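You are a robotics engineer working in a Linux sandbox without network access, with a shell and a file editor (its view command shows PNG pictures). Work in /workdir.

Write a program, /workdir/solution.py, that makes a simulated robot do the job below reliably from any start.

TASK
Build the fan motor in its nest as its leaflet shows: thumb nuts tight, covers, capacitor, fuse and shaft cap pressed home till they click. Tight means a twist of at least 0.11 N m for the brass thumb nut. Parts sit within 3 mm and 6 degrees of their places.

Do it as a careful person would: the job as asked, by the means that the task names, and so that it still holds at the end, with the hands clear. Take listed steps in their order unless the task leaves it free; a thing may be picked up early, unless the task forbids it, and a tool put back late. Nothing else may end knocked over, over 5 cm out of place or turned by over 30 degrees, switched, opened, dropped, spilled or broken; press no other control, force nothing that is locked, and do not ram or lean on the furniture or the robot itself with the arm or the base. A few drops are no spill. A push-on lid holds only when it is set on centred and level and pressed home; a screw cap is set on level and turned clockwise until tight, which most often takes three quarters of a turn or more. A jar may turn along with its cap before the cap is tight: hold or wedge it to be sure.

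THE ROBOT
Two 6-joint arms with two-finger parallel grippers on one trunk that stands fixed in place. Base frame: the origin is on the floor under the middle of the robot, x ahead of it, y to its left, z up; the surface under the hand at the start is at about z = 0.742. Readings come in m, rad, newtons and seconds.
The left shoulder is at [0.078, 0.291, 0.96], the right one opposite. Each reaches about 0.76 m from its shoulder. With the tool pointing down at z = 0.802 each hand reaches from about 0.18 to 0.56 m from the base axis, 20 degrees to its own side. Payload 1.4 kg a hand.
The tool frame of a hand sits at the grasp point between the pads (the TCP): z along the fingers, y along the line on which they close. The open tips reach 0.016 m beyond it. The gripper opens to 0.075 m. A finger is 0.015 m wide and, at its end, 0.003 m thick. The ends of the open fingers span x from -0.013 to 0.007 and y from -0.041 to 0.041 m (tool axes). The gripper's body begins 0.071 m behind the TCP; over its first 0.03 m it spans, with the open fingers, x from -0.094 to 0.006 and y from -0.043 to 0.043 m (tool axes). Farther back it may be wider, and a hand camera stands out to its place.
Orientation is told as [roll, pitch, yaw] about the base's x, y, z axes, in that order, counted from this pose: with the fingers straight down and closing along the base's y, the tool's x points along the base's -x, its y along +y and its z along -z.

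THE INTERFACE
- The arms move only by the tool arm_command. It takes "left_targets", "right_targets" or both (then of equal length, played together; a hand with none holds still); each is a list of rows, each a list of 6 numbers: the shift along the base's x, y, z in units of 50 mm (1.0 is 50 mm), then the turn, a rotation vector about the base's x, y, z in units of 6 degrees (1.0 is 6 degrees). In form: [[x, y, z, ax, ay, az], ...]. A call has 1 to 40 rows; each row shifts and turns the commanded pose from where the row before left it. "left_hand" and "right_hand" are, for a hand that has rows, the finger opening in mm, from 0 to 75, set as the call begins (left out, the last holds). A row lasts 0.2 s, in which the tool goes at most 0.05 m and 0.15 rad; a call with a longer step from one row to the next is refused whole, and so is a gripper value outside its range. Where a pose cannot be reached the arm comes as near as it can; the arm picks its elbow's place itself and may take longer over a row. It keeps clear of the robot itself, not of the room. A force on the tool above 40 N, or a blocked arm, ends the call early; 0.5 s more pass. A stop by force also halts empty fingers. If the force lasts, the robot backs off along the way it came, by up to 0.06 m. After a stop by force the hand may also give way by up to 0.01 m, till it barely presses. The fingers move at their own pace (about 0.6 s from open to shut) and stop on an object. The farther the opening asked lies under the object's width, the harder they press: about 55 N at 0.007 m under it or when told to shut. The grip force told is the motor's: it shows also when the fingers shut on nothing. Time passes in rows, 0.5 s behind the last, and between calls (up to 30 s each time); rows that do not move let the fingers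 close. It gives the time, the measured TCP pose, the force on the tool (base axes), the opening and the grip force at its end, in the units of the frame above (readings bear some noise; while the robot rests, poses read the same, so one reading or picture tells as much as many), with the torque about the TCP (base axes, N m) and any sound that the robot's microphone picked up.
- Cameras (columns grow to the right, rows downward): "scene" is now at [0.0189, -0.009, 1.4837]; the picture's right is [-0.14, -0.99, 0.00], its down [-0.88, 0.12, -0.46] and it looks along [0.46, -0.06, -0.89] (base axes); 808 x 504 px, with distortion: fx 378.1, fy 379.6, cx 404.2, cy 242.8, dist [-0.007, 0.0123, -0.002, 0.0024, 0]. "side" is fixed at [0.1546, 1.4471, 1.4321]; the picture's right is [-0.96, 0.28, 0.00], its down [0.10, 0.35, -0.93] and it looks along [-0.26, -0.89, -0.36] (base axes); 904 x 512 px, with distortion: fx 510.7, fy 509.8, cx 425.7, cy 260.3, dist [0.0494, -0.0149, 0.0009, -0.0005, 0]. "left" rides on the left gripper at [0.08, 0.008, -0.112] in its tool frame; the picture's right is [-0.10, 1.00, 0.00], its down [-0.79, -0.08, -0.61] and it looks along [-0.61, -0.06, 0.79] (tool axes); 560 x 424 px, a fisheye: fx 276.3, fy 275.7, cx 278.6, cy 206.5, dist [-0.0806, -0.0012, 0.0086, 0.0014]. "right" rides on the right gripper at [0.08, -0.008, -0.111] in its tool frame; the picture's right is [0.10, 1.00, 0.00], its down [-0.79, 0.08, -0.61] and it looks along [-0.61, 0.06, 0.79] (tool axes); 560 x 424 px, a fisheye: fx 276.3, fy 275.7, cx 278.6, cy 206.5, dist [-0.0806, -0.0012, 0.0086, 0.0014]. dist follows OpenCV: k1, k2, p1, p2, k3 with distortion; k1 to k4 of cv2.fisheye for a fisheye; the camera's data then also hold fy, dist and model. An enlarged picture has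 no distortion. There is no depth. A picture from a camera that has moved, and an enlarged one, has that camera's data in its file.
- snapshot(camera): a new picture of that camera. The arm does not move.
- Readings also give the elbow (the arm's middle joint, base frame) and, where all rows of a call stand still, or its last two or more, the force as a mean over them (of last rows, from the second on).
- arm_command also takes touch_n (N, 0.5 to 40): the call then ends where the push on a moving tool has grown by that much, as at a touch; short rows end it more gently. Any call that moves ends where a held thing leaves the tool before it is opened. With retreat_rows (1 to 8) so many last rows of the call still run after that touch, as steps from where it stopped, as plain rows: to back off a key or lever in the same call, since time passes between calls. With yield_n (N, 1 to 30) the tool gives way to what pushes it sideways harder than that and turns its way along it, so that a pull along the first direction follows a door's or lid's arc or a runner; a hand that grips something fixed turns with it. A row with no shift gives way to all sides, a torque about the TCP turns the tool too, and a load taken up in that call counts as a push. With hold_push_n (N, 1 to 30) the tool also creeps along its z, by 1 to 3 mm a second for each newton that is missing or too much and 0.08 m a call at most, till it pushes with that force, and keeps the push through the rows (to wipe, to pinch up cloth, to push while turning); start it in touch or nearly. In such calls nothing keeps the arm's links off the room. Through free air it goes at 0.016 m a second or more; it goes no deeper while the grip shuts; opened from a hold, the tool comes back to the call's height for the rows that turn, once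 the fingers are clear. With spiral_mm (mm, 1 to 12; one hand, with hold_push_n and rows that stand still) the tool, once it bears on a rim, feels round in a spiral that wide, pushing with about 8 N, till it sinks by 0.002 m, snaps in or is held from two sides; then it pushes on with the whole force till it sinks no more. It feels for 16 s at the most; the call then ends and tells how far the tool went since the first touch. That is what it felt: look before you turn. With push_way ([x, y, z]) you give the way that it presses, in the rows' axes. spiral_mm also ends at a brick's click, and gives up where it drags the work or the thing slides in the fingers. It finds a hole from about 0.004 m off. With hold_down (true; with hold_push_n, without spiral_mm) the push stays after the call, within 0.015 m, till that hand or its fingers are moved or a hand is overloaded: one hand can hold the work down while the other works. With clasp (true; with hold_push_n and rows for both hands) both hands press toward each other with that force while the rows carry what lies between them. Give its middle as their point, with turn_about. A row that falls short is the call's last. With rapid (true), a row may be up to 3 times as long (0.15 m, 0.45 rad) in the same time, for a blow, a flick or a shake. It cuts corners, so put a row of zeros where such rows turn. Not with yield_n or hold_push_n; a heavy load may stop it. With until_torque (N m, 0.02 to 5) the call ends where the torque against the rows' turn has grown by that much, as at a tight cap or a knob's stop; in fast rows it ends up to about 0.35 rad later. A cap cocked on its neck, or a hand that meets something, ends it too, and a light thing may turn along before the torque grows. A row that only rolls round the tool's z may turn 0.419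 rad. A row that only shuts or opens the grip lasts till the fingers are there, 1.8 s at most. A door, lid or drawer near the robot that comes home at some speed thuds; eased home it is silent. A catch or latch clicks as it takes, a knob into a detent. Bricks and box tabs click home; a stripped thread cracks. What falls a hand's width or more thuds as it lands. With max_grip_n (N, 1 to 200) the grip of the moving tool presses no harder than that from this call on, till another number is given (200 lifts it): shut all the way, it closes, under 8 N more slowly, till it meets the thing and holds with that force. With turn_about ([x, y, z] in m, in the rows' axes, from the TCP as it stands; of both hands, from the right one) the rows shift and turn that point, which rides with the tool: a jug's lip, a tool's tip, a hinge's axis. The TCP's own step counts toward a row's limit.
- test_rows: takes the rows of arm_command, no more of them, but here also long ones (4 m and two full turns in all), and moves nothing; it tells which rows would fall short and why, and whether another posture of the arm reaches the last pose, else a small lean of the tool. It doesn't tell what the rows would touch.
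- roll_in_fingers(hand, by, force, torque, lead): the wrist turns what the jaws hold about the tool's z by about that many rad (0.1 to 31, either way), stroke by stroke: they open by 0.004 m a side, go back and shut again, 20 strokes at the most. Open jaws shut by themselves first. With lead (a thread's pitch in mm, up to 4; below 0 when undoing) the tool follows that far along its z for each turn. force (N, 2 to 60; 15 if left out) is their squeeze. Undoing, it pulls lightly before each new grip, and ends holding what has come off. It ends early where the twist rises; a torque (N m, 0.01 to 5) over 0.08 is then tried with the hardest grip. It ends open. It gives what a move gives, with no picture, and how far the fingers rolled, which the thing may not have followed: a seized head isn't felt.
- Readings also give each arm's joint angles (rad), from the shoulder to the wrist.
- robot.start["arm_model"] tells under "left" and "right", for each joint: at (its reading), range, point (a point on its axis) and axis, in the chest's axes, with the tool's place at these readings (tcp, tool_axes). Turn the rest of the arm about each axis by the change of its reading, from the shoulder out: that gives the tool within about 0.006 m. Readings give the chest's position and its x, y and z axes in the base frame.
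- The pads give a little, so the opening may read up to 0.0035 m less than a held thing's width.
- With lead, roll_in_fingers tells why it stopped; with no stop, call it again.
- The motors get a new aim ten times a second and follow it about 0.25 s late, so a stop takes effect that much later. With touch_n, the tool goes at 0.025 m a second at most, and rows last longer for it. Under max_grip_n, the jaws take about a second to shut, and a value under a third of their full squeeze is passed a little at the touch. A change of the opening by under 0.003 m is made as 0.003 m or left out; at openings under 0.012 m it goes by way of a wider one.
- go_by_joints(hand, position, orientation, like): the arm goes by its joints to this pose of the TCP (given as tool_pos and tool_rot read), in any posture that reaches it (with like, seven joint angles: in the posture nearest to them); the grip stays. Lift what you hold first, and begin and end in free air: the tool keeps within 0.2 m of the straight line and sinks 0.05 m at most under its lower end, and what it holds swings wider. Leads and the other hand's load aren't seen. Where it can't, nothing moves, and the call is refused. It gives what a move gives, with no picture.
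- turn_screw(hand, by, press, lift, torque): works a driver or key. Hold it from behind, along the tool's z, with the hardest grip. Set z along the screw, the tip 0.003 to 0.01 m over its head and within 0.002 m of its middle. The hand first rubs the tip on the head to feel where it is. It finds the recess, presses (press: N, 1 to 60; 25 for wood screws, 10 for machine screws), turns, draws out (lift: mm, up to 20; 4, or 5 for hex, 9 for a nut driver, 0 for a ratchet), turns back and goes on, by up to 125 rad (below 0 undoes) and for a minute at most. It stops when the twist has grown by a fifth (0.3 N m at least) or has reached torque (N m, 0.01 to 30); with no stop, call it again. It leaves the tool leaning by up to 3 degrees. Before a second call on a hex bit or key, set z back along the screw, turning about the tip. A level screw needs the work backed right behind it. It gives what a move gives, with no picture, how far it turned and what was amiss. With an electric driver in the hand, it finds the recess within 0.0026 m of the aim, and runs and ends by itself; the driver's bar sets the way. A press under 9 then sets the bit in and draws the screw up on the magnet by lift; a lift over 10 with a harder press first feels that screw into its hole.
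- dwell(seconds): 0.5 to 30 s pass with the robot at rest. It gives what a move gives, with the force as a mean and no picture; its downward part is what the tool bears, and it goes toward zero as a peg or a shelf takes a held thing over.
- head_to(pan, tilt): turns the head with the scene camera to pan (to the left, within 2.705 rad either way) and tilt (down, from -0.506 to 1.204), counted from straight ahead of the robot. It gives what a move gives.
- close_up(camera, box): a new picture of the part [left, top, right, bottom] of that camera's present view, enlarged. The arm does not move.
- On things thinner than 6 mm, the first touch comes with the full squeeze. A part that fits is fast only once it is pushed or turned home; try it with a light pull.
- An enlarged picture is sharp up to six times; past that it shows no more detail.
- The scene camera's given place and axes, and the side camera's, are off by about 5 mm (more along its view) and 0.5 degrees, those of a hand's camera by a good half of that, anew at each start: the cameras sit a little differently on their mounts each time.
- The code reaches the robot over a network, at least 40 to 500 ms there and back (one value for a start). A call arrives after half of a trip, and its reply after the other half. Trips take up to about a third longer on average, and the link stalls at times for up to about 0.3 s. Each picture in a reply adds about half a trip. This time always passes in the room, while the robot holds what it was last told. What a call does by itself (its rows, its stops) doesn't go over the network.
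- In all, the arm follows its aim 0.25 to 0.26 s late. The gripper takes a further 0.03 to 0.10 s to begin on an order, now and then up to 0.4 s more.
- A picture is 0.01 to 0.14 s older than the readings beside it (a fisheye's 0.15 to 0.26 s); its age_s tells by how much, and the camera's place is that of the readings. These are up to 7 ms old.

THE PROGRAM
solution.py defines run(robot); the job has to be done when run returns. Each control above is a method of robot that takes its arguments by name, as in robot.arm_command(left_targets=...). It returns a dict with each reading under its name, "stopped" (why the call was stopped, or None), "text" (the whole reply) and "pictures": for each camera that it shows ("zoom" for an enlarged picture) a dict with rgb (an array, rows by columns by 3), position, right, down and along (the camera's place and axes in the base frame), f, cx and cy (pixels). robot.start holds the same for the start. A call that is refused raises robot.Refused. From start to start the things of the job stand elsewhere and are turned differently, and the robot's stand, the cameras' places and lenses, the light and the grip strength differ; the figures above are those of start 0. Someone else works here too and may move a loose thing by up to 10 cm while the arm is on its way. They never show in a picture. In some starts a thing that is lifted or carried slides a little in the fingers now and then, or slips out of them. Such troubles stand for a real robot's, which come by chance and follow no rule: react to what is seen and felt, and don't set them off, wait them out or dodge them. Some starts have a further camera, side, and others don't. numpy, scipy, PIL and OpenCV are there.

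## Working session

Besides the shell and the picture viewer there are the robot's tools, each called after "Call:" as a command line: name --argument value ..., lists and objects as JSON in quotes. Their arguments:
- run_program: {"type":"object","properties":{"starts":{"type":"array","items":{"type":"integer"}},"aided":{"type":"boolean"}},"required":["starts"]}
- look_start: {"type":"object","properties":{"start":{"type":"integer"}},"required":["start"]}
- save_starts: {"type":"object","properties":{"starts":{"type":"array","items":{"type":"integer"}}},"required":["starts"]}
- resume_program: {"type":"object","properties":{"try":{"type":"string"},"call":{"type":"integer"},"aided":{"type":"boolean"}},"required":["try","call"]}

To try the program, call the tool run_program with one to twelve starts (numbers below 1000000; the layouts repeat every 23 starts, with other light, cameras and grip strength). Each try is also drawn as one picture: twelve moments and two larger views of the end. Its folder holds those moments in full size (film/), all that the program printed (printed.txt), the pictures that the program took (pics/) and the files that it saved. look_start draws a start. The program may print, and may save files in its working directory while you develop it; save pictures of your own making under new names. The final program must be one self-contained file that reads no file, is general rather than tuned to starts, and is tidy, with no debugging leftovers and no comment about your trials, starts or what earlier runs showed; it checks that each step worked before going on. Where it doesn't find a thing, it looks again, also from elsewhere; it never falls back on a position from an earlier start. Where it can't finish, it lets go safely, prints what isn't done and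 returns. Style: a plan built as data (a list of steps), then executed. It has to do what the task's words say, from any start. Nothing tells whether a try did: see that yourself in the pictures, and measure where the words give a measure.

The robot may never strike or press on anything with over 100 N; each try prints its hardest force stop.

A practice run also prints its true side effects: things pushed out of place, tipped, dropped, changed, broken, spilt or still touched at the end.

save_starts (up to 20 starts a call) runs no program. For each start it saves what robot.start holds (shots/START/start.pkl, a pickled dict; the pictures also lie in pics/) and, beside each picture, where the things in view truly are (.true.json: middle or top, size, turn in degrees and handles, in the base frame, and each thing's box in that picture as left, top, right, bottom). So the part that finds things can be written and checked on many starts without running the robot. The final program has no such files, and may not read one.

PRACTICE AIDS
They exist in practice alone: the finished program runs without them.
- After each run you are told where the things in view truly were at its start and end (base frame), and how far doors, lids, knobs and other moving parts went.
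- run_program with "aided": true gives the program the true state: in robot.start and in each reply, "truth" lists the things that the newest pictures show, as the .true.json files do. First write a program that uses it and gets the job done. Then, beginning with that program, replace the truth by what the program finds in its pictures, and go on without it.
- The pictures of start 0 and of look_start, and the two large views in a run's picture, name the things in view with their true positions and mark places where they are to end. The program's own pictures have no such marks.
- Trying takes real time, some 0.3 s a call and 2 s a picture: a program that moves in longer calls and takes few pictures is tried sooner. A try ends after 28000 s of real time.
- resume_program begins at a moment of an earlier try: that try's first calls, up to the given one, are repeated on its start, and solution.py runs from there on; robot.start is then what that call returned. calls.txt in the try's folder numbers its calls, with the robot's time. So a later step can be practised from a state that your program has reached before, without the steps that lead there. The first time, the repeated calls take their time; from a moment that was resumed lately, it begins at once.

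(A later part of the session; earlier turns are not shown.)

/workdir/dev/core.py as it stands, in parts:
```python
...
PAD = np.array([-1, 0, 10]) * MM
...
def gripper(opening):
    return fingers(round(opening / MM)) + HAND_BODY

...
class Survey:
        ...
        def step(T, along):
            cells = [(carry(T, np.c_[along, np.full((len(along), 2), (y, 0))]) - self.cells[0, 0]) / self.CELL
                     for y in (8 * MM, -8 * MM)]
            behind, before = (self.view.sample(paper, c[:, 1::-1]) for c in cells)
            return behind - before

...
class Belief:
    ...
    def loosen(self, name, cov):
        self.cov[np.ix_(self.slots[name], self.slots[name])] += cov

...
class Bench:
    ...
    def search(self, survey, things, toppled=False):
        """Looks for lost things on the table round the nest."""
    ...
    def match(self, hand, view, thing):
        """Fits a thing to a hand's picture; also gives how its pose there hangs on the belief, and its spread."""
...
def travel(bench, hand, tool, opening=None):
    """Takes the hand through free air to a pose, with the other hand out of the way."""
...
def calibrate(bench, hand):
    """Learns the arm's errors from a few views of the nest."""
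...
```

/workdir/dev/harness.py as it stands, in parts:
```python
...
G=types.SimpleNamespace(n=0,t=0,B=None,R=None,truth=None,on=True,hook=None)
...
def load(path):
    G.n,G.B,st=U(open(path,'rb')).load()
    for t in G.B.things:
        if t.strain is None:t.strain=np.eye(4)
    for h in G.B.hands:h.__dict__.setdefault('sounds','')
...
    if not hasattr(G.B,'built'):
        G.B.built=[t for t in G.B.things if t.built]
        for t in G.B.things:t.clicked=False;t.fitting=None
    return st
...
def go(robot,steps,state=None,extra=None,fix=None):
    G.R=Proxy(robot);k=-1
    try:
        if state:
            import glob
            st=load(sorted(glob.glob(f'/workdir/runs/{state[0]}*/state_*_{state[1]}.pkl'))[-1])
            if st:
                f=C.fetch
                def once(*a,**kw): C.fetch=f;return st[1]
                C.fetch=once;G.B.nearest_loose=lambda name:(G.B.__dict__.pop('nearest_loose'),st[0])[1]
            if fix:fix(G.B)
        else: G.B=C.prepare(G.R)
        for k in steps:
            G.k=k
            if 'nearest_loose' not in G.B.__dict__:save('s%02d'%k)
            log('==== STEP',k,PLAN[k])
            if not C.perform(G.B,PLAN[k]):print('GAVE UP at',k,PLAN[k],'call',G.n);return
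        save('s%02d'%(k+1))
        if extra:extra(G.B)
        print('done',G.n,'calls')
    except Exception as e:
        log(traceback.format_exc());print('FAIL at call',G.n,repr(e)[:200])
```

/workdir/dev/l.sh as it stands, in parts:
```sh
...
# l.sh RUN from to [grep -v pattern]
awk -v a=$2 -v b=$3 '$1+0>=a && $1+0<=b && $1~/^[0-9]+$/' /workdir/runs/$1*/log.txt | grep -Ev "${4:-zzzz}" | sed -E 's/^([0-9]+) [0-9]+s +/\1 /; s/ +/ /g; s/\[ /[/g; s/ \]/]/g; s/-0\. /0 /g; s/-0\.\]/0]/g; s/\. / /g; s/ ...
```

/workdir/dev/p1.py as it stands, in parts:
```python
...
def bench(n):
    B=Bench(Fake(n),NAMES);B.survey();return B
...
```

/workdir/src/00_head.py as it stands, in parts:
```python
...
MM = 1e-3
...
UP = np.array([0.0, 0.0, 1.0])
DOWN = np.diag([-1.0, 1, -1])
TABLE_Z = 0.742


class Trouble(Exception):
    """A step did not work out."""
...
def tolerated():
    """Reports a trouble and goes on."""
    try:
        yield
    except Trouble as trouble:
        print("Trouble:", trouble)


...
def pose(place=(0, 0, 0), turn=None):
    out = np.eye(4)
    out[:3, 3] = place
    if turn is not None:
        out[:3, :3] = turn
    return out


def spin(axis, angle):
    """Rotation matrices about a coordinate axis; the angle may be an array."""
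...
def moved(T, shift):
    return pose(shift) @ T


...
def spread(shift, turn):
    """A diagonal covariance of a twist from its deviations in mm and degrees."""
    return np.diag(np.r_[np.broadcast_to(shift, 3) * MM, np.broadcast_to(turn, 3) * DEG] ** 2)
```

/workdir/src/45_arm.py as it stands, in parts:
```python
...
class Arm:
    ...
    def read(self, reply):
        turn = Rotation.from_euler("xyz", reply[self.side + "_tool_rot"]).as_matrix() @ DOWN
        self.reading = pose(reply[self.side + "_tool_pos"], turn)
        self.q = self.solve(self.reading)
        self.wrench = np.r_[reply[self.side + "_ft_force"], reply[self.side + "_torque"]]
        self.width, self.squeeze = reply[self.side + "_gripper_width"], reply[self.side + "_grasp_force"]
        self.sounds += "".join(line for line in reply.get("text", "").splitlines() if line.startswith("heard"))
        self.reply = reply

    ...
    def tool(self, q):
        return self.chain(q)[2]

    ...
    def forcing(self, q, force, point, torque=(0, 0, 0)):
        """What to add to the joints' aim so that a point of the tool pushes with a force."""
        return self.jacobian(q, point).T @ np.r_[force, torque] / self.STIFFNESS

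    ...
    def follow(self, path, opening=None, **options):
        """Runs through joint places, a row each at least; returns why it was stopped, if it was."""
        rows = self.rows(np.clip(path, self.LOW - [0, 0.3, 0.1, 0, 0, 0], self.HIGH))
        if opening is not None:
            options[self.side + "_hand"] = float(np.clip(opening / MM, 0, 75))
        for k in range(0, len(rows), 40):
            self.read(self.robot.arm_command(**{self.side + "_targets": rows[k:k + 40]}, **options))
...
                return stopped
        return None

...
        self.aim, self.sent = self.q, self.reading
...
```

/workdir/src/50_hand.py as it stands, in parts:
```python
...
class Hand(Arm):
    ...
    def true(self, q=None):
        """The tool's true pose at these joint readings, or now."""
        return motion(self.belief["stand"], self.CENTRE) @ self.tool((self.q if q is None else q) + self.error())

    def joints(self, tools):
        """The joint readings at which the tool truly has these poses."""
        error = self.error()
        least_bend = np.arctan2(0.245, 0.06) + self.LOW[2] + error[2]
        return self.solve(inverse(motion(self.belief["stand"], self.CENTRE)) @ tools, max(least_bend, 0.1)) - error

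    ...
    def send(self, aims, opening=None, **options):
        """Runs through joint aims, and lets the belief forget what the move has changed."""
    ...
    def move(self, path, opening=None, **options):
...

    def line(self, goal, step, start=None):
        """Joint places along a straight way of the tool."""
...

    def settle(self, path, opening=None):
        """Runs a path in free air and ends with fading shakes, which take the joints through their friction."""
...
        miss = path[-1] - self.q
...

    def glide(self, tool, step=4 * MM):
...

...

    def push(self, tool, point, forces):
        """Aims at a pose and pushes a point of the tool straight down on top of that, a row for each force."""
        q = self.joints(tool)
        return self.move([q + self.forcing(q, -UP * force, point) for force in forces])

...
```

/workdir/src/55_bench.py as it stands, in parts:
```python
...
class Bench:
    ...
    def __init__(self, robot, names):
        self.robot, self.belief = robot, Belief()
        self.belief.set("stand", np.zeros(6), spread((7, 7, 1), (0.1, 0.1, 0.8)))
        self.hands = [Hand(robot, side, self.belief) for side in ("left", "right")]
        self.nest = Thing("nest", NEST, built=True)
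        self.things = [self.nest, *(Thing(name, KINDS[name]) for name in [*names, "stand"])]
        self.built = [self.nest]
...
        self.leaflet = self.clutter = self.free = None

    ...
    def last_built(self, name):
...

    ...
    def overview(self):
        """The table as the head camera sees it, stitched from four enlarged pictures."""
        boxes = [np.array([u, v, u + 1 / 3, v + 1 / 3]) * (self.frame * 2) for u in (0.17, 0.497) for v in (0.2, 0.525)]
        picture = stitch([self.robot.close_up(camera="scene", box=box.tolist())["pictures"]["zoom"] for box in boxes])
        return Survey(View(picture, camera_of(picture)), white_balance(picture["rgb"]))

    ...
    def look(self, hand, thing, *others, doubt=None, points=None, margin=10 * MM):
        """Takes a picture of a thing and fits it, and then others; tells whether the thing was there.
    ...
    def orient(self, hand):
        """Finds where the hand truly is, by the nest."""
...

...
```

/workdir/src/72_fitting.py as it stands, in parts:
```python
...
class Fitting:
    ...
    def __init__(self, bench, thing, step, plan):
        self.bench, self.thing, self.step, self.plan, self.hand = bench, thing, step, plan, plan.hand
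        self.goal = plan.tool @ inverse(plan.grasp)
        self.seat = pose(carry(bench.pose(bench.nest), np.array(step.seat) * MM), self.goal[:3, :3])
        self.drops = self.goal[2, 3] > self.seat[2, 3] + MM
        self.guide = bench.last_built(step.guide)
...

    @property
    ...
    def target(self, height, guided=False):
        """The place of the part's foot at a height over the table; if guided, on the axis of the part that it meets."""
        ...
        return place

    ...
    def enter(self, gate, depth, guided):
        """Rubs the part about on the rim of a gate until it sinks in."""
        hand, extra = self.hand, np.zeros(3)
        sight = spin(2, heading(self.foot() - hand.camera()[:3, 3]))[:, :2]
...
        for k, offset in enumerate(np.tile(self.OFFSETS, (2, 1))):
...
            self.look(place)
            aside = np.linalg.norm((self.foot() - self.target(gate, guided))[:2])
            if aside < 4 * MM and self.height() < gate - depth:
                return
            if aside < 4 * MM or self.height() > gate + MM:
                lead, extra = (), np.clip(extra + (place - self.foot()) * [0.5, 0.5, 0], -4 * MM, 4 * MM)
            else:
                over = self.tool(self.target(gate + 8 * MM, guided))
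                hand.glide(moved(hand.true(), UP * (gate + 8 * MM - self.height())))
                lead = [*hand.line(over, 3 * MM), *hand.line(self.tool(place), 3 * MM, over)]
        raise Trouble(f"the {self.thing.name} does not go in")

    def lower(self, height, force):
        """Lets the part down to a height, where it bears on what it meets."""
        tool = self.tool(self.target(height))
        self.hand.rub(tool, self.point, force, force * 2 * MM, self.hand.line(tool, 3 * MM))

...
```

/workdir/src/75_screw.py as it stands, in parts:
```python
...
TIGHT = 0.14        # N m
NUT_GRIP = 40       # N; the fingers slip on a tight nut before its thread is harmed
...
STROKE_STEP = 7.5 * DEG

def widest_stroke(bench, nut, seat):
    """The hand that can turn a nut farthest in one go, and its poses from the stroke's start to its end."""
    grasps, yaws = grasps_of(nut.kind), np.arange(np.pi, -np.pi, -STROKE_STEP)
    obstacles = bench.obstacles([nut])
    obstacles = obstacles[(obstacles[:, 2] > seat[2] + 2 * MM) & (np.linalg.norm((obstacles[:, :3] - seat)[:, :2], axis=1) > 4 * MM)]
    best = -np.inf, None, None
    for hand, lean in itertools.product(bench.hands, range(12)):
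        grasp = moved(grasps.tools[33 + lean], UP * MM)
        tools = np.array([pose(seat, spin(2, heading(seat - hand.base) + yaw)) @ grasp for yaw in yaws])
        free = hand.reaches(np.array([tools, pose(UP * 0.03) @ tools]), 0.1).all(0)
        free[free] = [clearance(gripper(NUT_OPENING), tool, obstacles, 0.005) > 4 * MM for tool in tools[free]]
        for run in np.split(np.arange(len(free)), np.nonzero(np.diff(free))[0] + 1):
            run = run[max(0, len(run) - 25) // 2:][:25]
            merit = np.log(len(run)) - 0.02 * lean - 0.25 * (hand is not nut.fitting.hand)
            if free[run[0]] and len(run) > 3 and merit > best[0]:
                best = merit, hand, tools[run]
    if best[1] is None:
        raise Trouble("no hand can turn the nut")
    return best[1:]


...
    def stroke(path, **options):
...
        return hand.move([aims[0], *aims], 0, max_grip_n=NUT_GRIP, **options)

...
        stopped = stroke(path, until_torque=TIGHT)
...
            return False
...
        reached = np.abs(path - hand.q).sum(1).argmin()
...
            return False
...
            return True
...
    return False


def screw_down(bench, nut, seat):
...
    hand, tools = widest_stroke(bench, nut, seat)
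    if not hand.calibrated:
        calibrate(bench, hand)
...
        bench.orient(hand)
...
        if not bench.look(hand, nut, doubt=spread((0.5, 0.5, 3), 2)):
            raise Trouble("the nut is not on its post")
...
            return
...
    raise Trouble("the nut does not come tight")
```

View /workdir/pics/a.png

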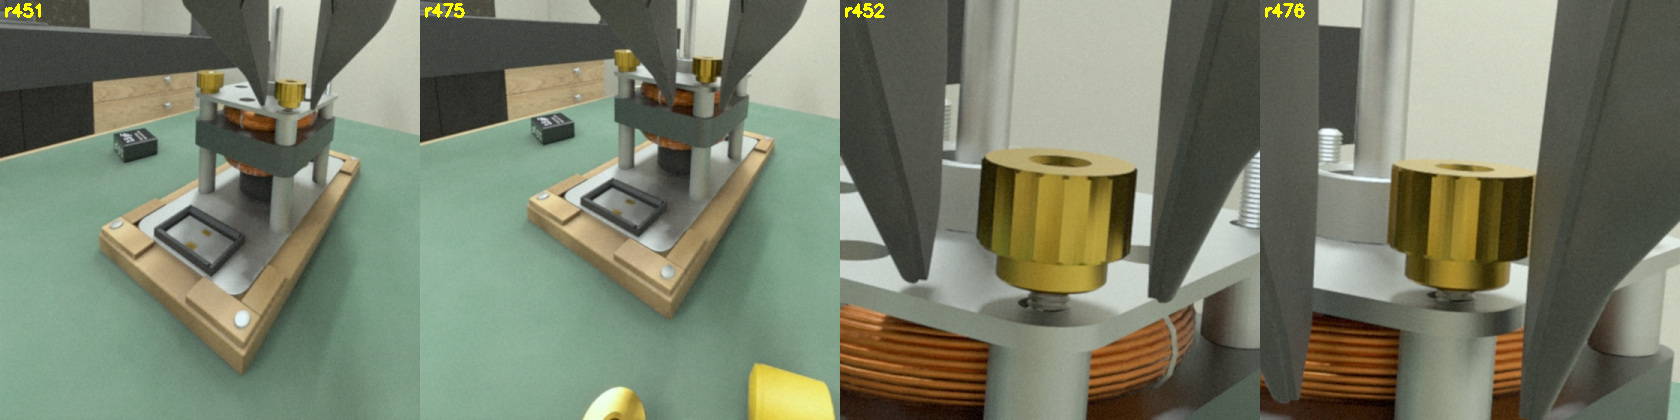

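```bash
cd /workdir
python - <<'E'
def sub(f,a,b):
    s=open(f).read(); assert s.count(a)==1,(f,a,s.count(a)); open(f,'w').write(s.replace(a,b))
sub('src/45_arm.py','''            if self.reply["stopped"]:
                self.aim, self.sent = self.q, self.reading
                return self.reply["stopped"]
        return None
''','''            if stopped := self.reply["stopped"]:
                self.anchor()
                return stopped
        return None

    def anchor(self):
        """Makes the present pose the commanded one, which a stop leaves known only roughly."""
        self.aim, self.sent = self.q, self.reading
        with contextlib.suppress(self.robot.Refused):
            self.read(self.robot.go_by_joints(hand=self.side, position=self.reply[self.side + "_tool_pos"],
                                              orientation=self.reply[self.side + "_tool_rot"],
                                              like=self.reply[self.side + "_joint angles"]))
''')
sub('src/45_arm.py','''.as_matrix() @ np.diag([-1.0, 1, -1])''','''.as_matrix() @ DOWN''')
sub('src/60_planner.py','''DOWN = np.diag([-1.0, 1, -1])


''','')
sub('src/00_head.py','''TABLE_Z''','''DOWN = np.diag([-1.0, 1, -1])
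TABLE_Z''')
sub('src/50_hand.py','''        if self.move([*path, *(path[-1] + np.outer(self.SHAKE, self.FRICTION))], opening):
            raise Trouble("the arm was stopped on its way: " + str(self.reply["stopped"]))
        miss = path[-1] - self.q
        self.trim += miss * np.clip(np.abs(miss / self.FRICTION) / 2, 0.25, 0.9)
''','''        if stopped := self.move([*path, *(path[-1] + np.outer(self.SHAKE, self.FRICTION))], opening):
            raise Trouble(stopped)
        miss = path[-1] - self.q
        self.trim += miss * np.clip(np.abs(miss / self.FRICTION).max() / 2, 0.3, 0.8)
''')
s=open('src/50_hand.py').read()
a=s.index('    def rub(');b=s.index('    def push(')
s=s[:a]+'''    def rub(self, tool, point, force, radius, lead=()):
        """Touches down at a pose and bears on it, shaking and circling ever less, so that a held part feels about."""
        share = np.linspace(0, 1, len(self.SHAKE))
        circle = spin(2, 16 * share + self.reply["time_s"])[:, :, 0] * radius * np.interp(share, (0, 0.2, 0.85), (0, 1, 0))[:, None]
        path = self.joints(np.array([moved(tool, shift) for shift in circle]))
        self.move([*lead, *(q + self.forcing(q, -UP * force * min(1, 4 * part), point) + shake * self.FRICTION
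                            for q, part, shake in zip(path, share, self.SHAKE))])

'''+s[b:]
open('src/50_hand.py','w').write(s)
sub('src/72_fitting.py','''        lead = hand.line(self.tool(self.target(gate, guided)), 3 * MM)
        for k, offset in enumerate(np.tile(self.OFFSETS, (2, 1))):
            place = self.target(gate, guided) + sight @ offset
            hand.rub(self.tool(place + extra), self.point, 1.5 + 0.05 * k, min(0.9 + 0.3 * k, 2), lead)
''','''        lead = hand.line(self.tool(self.target(gate - MM, guided)), 3 * MM)
        for k, offset in enumerate(np.tile(self.OFFSETS, (2, 1))):
            place = self.target(gate - MM, guided) + sight @ offset
            hand.rub(self.tool(place + extra), self.point, 1.2 + 0.05 * k, min((2 + k) * MM, self.widest), lead)
''')
sub('src/72_fitting.py','''        self.guide = bench.last_built(step.guide)
''','''        self.guide = bench.last_built(step.guide)
        self.widest = min(0.45 * thing.kind.bulk.half.min(), 7 * MM)
''')
sub('src/72_fitting.py','force, 0.75 * force, self.hand.line','force, force * 2 * MM, self.hand.line')
sub('src/55_bench.py','''        height, width = self.robot.start["pictures"]["scene"]["rgb"].shape[:2]
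        boxes = [np.array([u, v, u + 1 / 3, v + 1 / 3]) * ([width, height] * 2) for''','''        boxes = [np.array([u, v, u + 1 / 3, v + 1 / 3]) * (self.frame * 2) for''')
sub('src/55_bench.py','''        self.built = [self.nest]
''','''        self.built = [self.nest]
        self.frame = robot.start["pictures"]["scene"]["rgb"].shape[1::-1]
''')
sub('dev/harness.py','''    if not hasattr(G.B,'built'):''','''    G.B.__dict__.setdefault('frame',(808,504))
    if not hasattr(G.B,'built'):''')
s=open('src/75_screw.py').read()
s=s[:s.index('def screw_down')].replace('-UP * 1.5 * MM','UP * MM')+'''def turn_nut(hand, tools, count):
    """Strokes a nut clockwise up to so many times; tells whether it came to withstand the twist, thrice running."""
    def stroke(path, **options):
        share = np.linspace(0, 1, len(path))
        aims = [q + lag * (1 - part) + hand.forcing(q, -UP * 1.2 * np.sin(np.pi * part), PAD) for q, part in zip(path, share)]
        return hand.move([aims[0], *aims], 0, max_grip_n=NUT_GRIP, **options)

    path, lag, firm = hand.joints(tools), np.zeros(6), 0
    while count > 0 or firm:
        stopped = stroke(path, until_torque=TIGHT)
        if abs(hand.width - 17 * MM) > 2 * MM:
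            return False
        count, firm = count - 1, firm + 1 if "torque" in (stopped or "") else 0
        reached = np.abs(path - hand.q).sum(1).argmin()
        hand.move([hand.q, *(path[reached::-1] + lag)], NUT_OPENING)
        if np.linalg.norm((hand.true() - tools[0])[:3, 3]) > 7 * MM:
            return False
        if firm == 3:
            stroke(np.linspace(path[0], path[3], 8))
            return True
        lag += 0.5 * (path[0] - hand.q)
        lag /= max(1, np.abs(lag / hand.FRICTION).max() / 1.5)
    return False


def screw_down(bench, nut, seat):
    """Turns a nut until it is tight, and sees between whiles how far it has gone down."""
    hand, tools = widest_stroke(bench, nut, seat)
    if not hand.calibrated:
        calibrate(bench, hand)
    over, tight = moved(tools[0], UP * 0.024), False
    travel(bench, hand, over, NUT_OPENING)
    for _ in range(12):
        bench.orient(hand)
        bench.belief.loosen(nut, spread((0.1, 0.1, 3), 0.3))
        if not bench.look(hand, nut, doubt=spread((0.5, 0.5, 3), 2)):
            raise Trouble("the nut is not on its post")
        if tight and bench.pose(nut)[2, 3] - seat[2] < 1.5 * MM:
            return
        hand.settle(hand.line(tools[0], 6 * MM))
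        tight = turn_nut(hand, tools, 4 * 2 * np.pi / (len(tools) * STROKE_STEP))
        hand.send([hand.aim] * 2, NUT_OPENING, max_grip_n=200)
        lifted = moved(hand.true(), UP * (over - hand.true())[2, 3])
        hand.settle([*hand.line(lifted, 6 * MM), *hand.line(over, 0.01, lifted)])
    raise Trouble("the nut does not come tight")
'''
s=s.replace('''STROKE_STEP = 7.5''','''NUT_OPENING = 26 * MM
STROKE_STEP = 7.5''').replace('gripper(0.026)','gripper(NUT_OPENING)')
open('src/75_screw.py','w').write(s)
E
python dev/build.py
cat > solution.py <<'E'
import sys;sys.path.insert(0,'/workdir/dev')
from harness import *
def fix(B):
    for h in B.hands:h.read(G.R.start);h.anchor();h.trim*=.5
    G.n-=0
def run(robot):
    go(robot,[21,*range(14,20),*range(22,29)],state=('tmp',340),fix=fix)
E
```

```text
(no output)
```

Call:
resume_program --try "022_start0" --call 340

```text
start 0: the program ran to its end; ended at 3097 s after 680 calls; force stops 0; side effects: none; picture: runs/027_start0/film.png
truly, at the start (base frame, m): stator middle [0.415, 0.197, 0.763], turned 93.0 degrees; rotor middle [0.228, -0.089, 0.809], turned 179.0 degrees; front motor shield middle [0.378, -0.149, 0.756], turned -91.0 degrees; bronze bush middle [0.33, 0.227, 0.752], turned -24.0 degrees; felt ring middle [0.327, 0.165, 0.75], turned 34.0 degrees; red spacer middle [0.456, -0.113, 0.748], turned -16.0 degrees; bronze bush middle [0.535, 0.214, 0.752], turned -158.0 degrees; felt ring middle [0.258, 0.174, 0.75], turned -10.0 degrees; red spacer middle [0.49, 0.253, 0.748], turned -175.0 degrees; brass thumb nut middle [0.524, 0.01, 0.749], turned 156.0 degrees; brass thumb nut middle [0.532, -0.271, 0.749], turned -44.0 degrees; brass thumb nut middle [0.5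, -0.114, 0.749], turned 82.0 degrees; brass thumb nut middle [0.311, -0.07, 0.749], turned 128.0 degrees; black bearing cover middle [0.31, 0.086, 0.754], turned -167.0 degrees; blue bearing cover middle [0.259, -0.18, 0.754], turned 12.0 degrees; black capacitor middle [0.289, 0.002, 0.751], turned 65.0 degrees
truly, at the end (base frame, m): stator middle [0.44, 0.016, 0.801], turned 90.0 degrees; rotor middle [0.44, 0.016, 0.824], turned 172.0 degrees; front motor shield middle [0.44, 0.015, 0.824], turned -90.0 degrees; bronze bush middle [0.33, 0.227, 0.752], turned -24.0 degrees; felt ring middle [0.258, 0.174, 0.75], turned -10.0 degrees; brass thumb nut middle [0.524, 0.01, 0.749], turned 156.0 degrees; brass thumb nut middle [0.532, -0.271, 0.749], turned -44.0 degrees; brass thumb nut middle [0.5, -0.114, 0.749], turned 82.0 degrees; brass thumb nut middle [0.409, -0.016, 0.836], turned 81.0 degrees; black bearing cover middle [0.441, 0.016, 0.768], turned 150.0 degrees; blue bearing cover middle [0.259, -0.18, 0.754], turned 12.0 degrees; black capacitor middle [0.289, 0.002, 0.751], turned 65.0 degrees; white thermal fuse middle [0.413, -0.262, 0.749], turned -53.0 degrees; yellow shaft cap middle [0.539, -0.081, 0.75], turned -162.0 degrees; dish middle [0.275, -0.671, 0.748], turned -90.0 degrees; white mini guard middle [0.375, -0.401, 0.769], turned -90.0 degrees
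GAVE UP at 21 screw the thumb nut tight call 1020
```

```bash
cd /workdir && cat > dev/s.sh <<'E'
#!/bin/bash
# s.sh RUN : one line per step
python3 - "$@" <<'P'
import sys,glob,re
for d in sorted(sum((glob.glob(f'/workdir/runs/{a}*') for a in sys.argv[1:]),[])):
    print('#',d.split('/')[-1]);out=[]
    for l in open(d+'/log.txt'):
        m=re.match(r'(\d+) (\d+)s +(.*)',l)
        if not m:
            if 'Error' in l and out:out[-1]+=' '+l.strip()[:100]
            continue
        n,t,x=m.groups()
        if x.startswith('==== STEP'):
            w=x.split();out.append(f"{w[2]}@{n} {w[5] if w[3]=='set' else w[3]}")
        elif not out:continue
        elif x.startswith('PLAN'):
            p=re.search(r'(left|right) pitch (\S+) final (\w)',x);out[-1]+=' '+(p[1][0]+p[2]+('' if p[3]=='T' else '*') if p else 'NONE') if 'open' not in x or 'held' not in x else ''
        elif 'enter.rub' in x:out[-1]+='r'
        elif 'enter.glide' in x:out[-1]+='^'
        elif 'turn_nut.stroke' in x:out[-1]+='s'
        elif 'thumb.rub' in x:out[-1]+=' THUMB'
        elif x.startswith('STOPPED'):out[-1]+='T' if 'torque' in x else f' [{n} stop '+x.split('): ')[-1][:22]+']'
        elif x.startswith('TEXT heard'):out[-1]+=' ('+x[12:30].strip()+')'
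        elif x.startswith('PRINT'):out[-1]+=f' !{n} '+x[6:70].replace('Trouble: ','')
        elif x.startswith('SURVEY'):out[-1]+=' '+x[7:]
    print('; '.join(re.sub(r's{4,}',lambda m:f's{len(m[0])}',o) for o in out if not re.fullmatch(r'\S+ press',o)),'| end',n,t+'s')
P
E
chmod +x dev/s.sh; dev/s.sh 027
```

```text
# 027_start0
21@342 screwss [351 stop the held thing left th]ss [361 stop the held thing left th]s [368 stop the held thing left th]s [376 stop the held thing left th]s [384 stop the held thing left th]sTs [395 stop the held thing left th]s [402 stop the held thing left th]s [410 stop the held thing left th]sTsTsss [433 stop the held thing left th]s [441 stop the held thing left th]s [449 stop the held thing left th]s !453 the nut does not come tight lost ['nut', 'felt ring'] [464 stop the held thing left th]s [472 stop the held thing left th]sTs6Tss [503 stop the held thing left th]sTs5Ts [525 stop the held thing left th]s [533 stop the held thing left th]sTs [544 stop the held thing left th]sTsss [559 stop the held thing left th]s [567 stop the held thing left th]s [575 stop the held thing left th]s [583 stop the held thing left th]sTss [596 stop the held thing left th]s !600 the nut does not come tight lost ['nut']Ts [614 stop the held thing left th]s [622 stop the held thing left th]s [630 stop the held thing left th]s [638 stop the held thing left th]sTs [649 stop the held thing left th]s [657 stop the held thing left th]s [665 stop the held thing left th]s [673 stop the held thing left th]s [681 stop the held thing left th]sTs4 [698 stop the held thing left th]ss [708 stop the held thing left th]sTss [721 stop the held thing left th]s !725 the nut does not come tight lost ['nut']Ts [739 stop the held thing left th]ss [749 stop the held thing left th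]sTs [760 stop the held thing left th]sTsss [775 stop the held thing left th]ss [785 stop the held thing left th]s [793 stop the held thing left th]sTs [804 stop the held thing left th] [805 stop the held thing left th]sTs8TssTs4 [853 stop the held thing left th]s [861 stop the held thing left th]s [869 stop the held thing left th]s !873 the nut does not come tight lost ['nut'] [884 stop the held thing left th]s [892 stop the held thing left th]s [900 stop the held thing left th]s [908 stop the held thing left th]sTsTs4 [933 stop the held thing left th]s [941 stop the held thing left th]sss [953 stop the held thing left th]s7Ts8 [1000 stop the held thing left th]s4 !1015 the nut does not come tight lost ['nut'] | end 1020 3097s
```

```bash
cd /workdir; ls; wc -l src/*.py; cat solution.py
```

```text
dev
pics
runs
shots
solution.py
src
start0
survey.py
survey2.py
  111 src/00_head.py
  154 src/10_solids.py
  134 src/20_models.py
  197 src/30_vision.py
  173 src/35_survey.py
   57 src/40_belief.py
  108 src/45_arm.py
  133 src/50_hand.py
  206 src/55_bench.py
  193 src/60_planner.py
   83 src/65_travel.py
  113 src/70_skills.py
  131 src/72_fitting.py
   76 src/75_screw.py
  121 src/90_plan.py
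 1990 total
import sys;sys.path.insert(0,'/workdir/dev')
from harness import *
def fix(B):
    for h in B.hands:h.read(G.R.start);h.anchor();h.trim*=.5
    G.n-=0
def run(robot):
    go(robot,[21,*range(14,20),*range(22,29)],state=('tmp',340),fix=fix)
```

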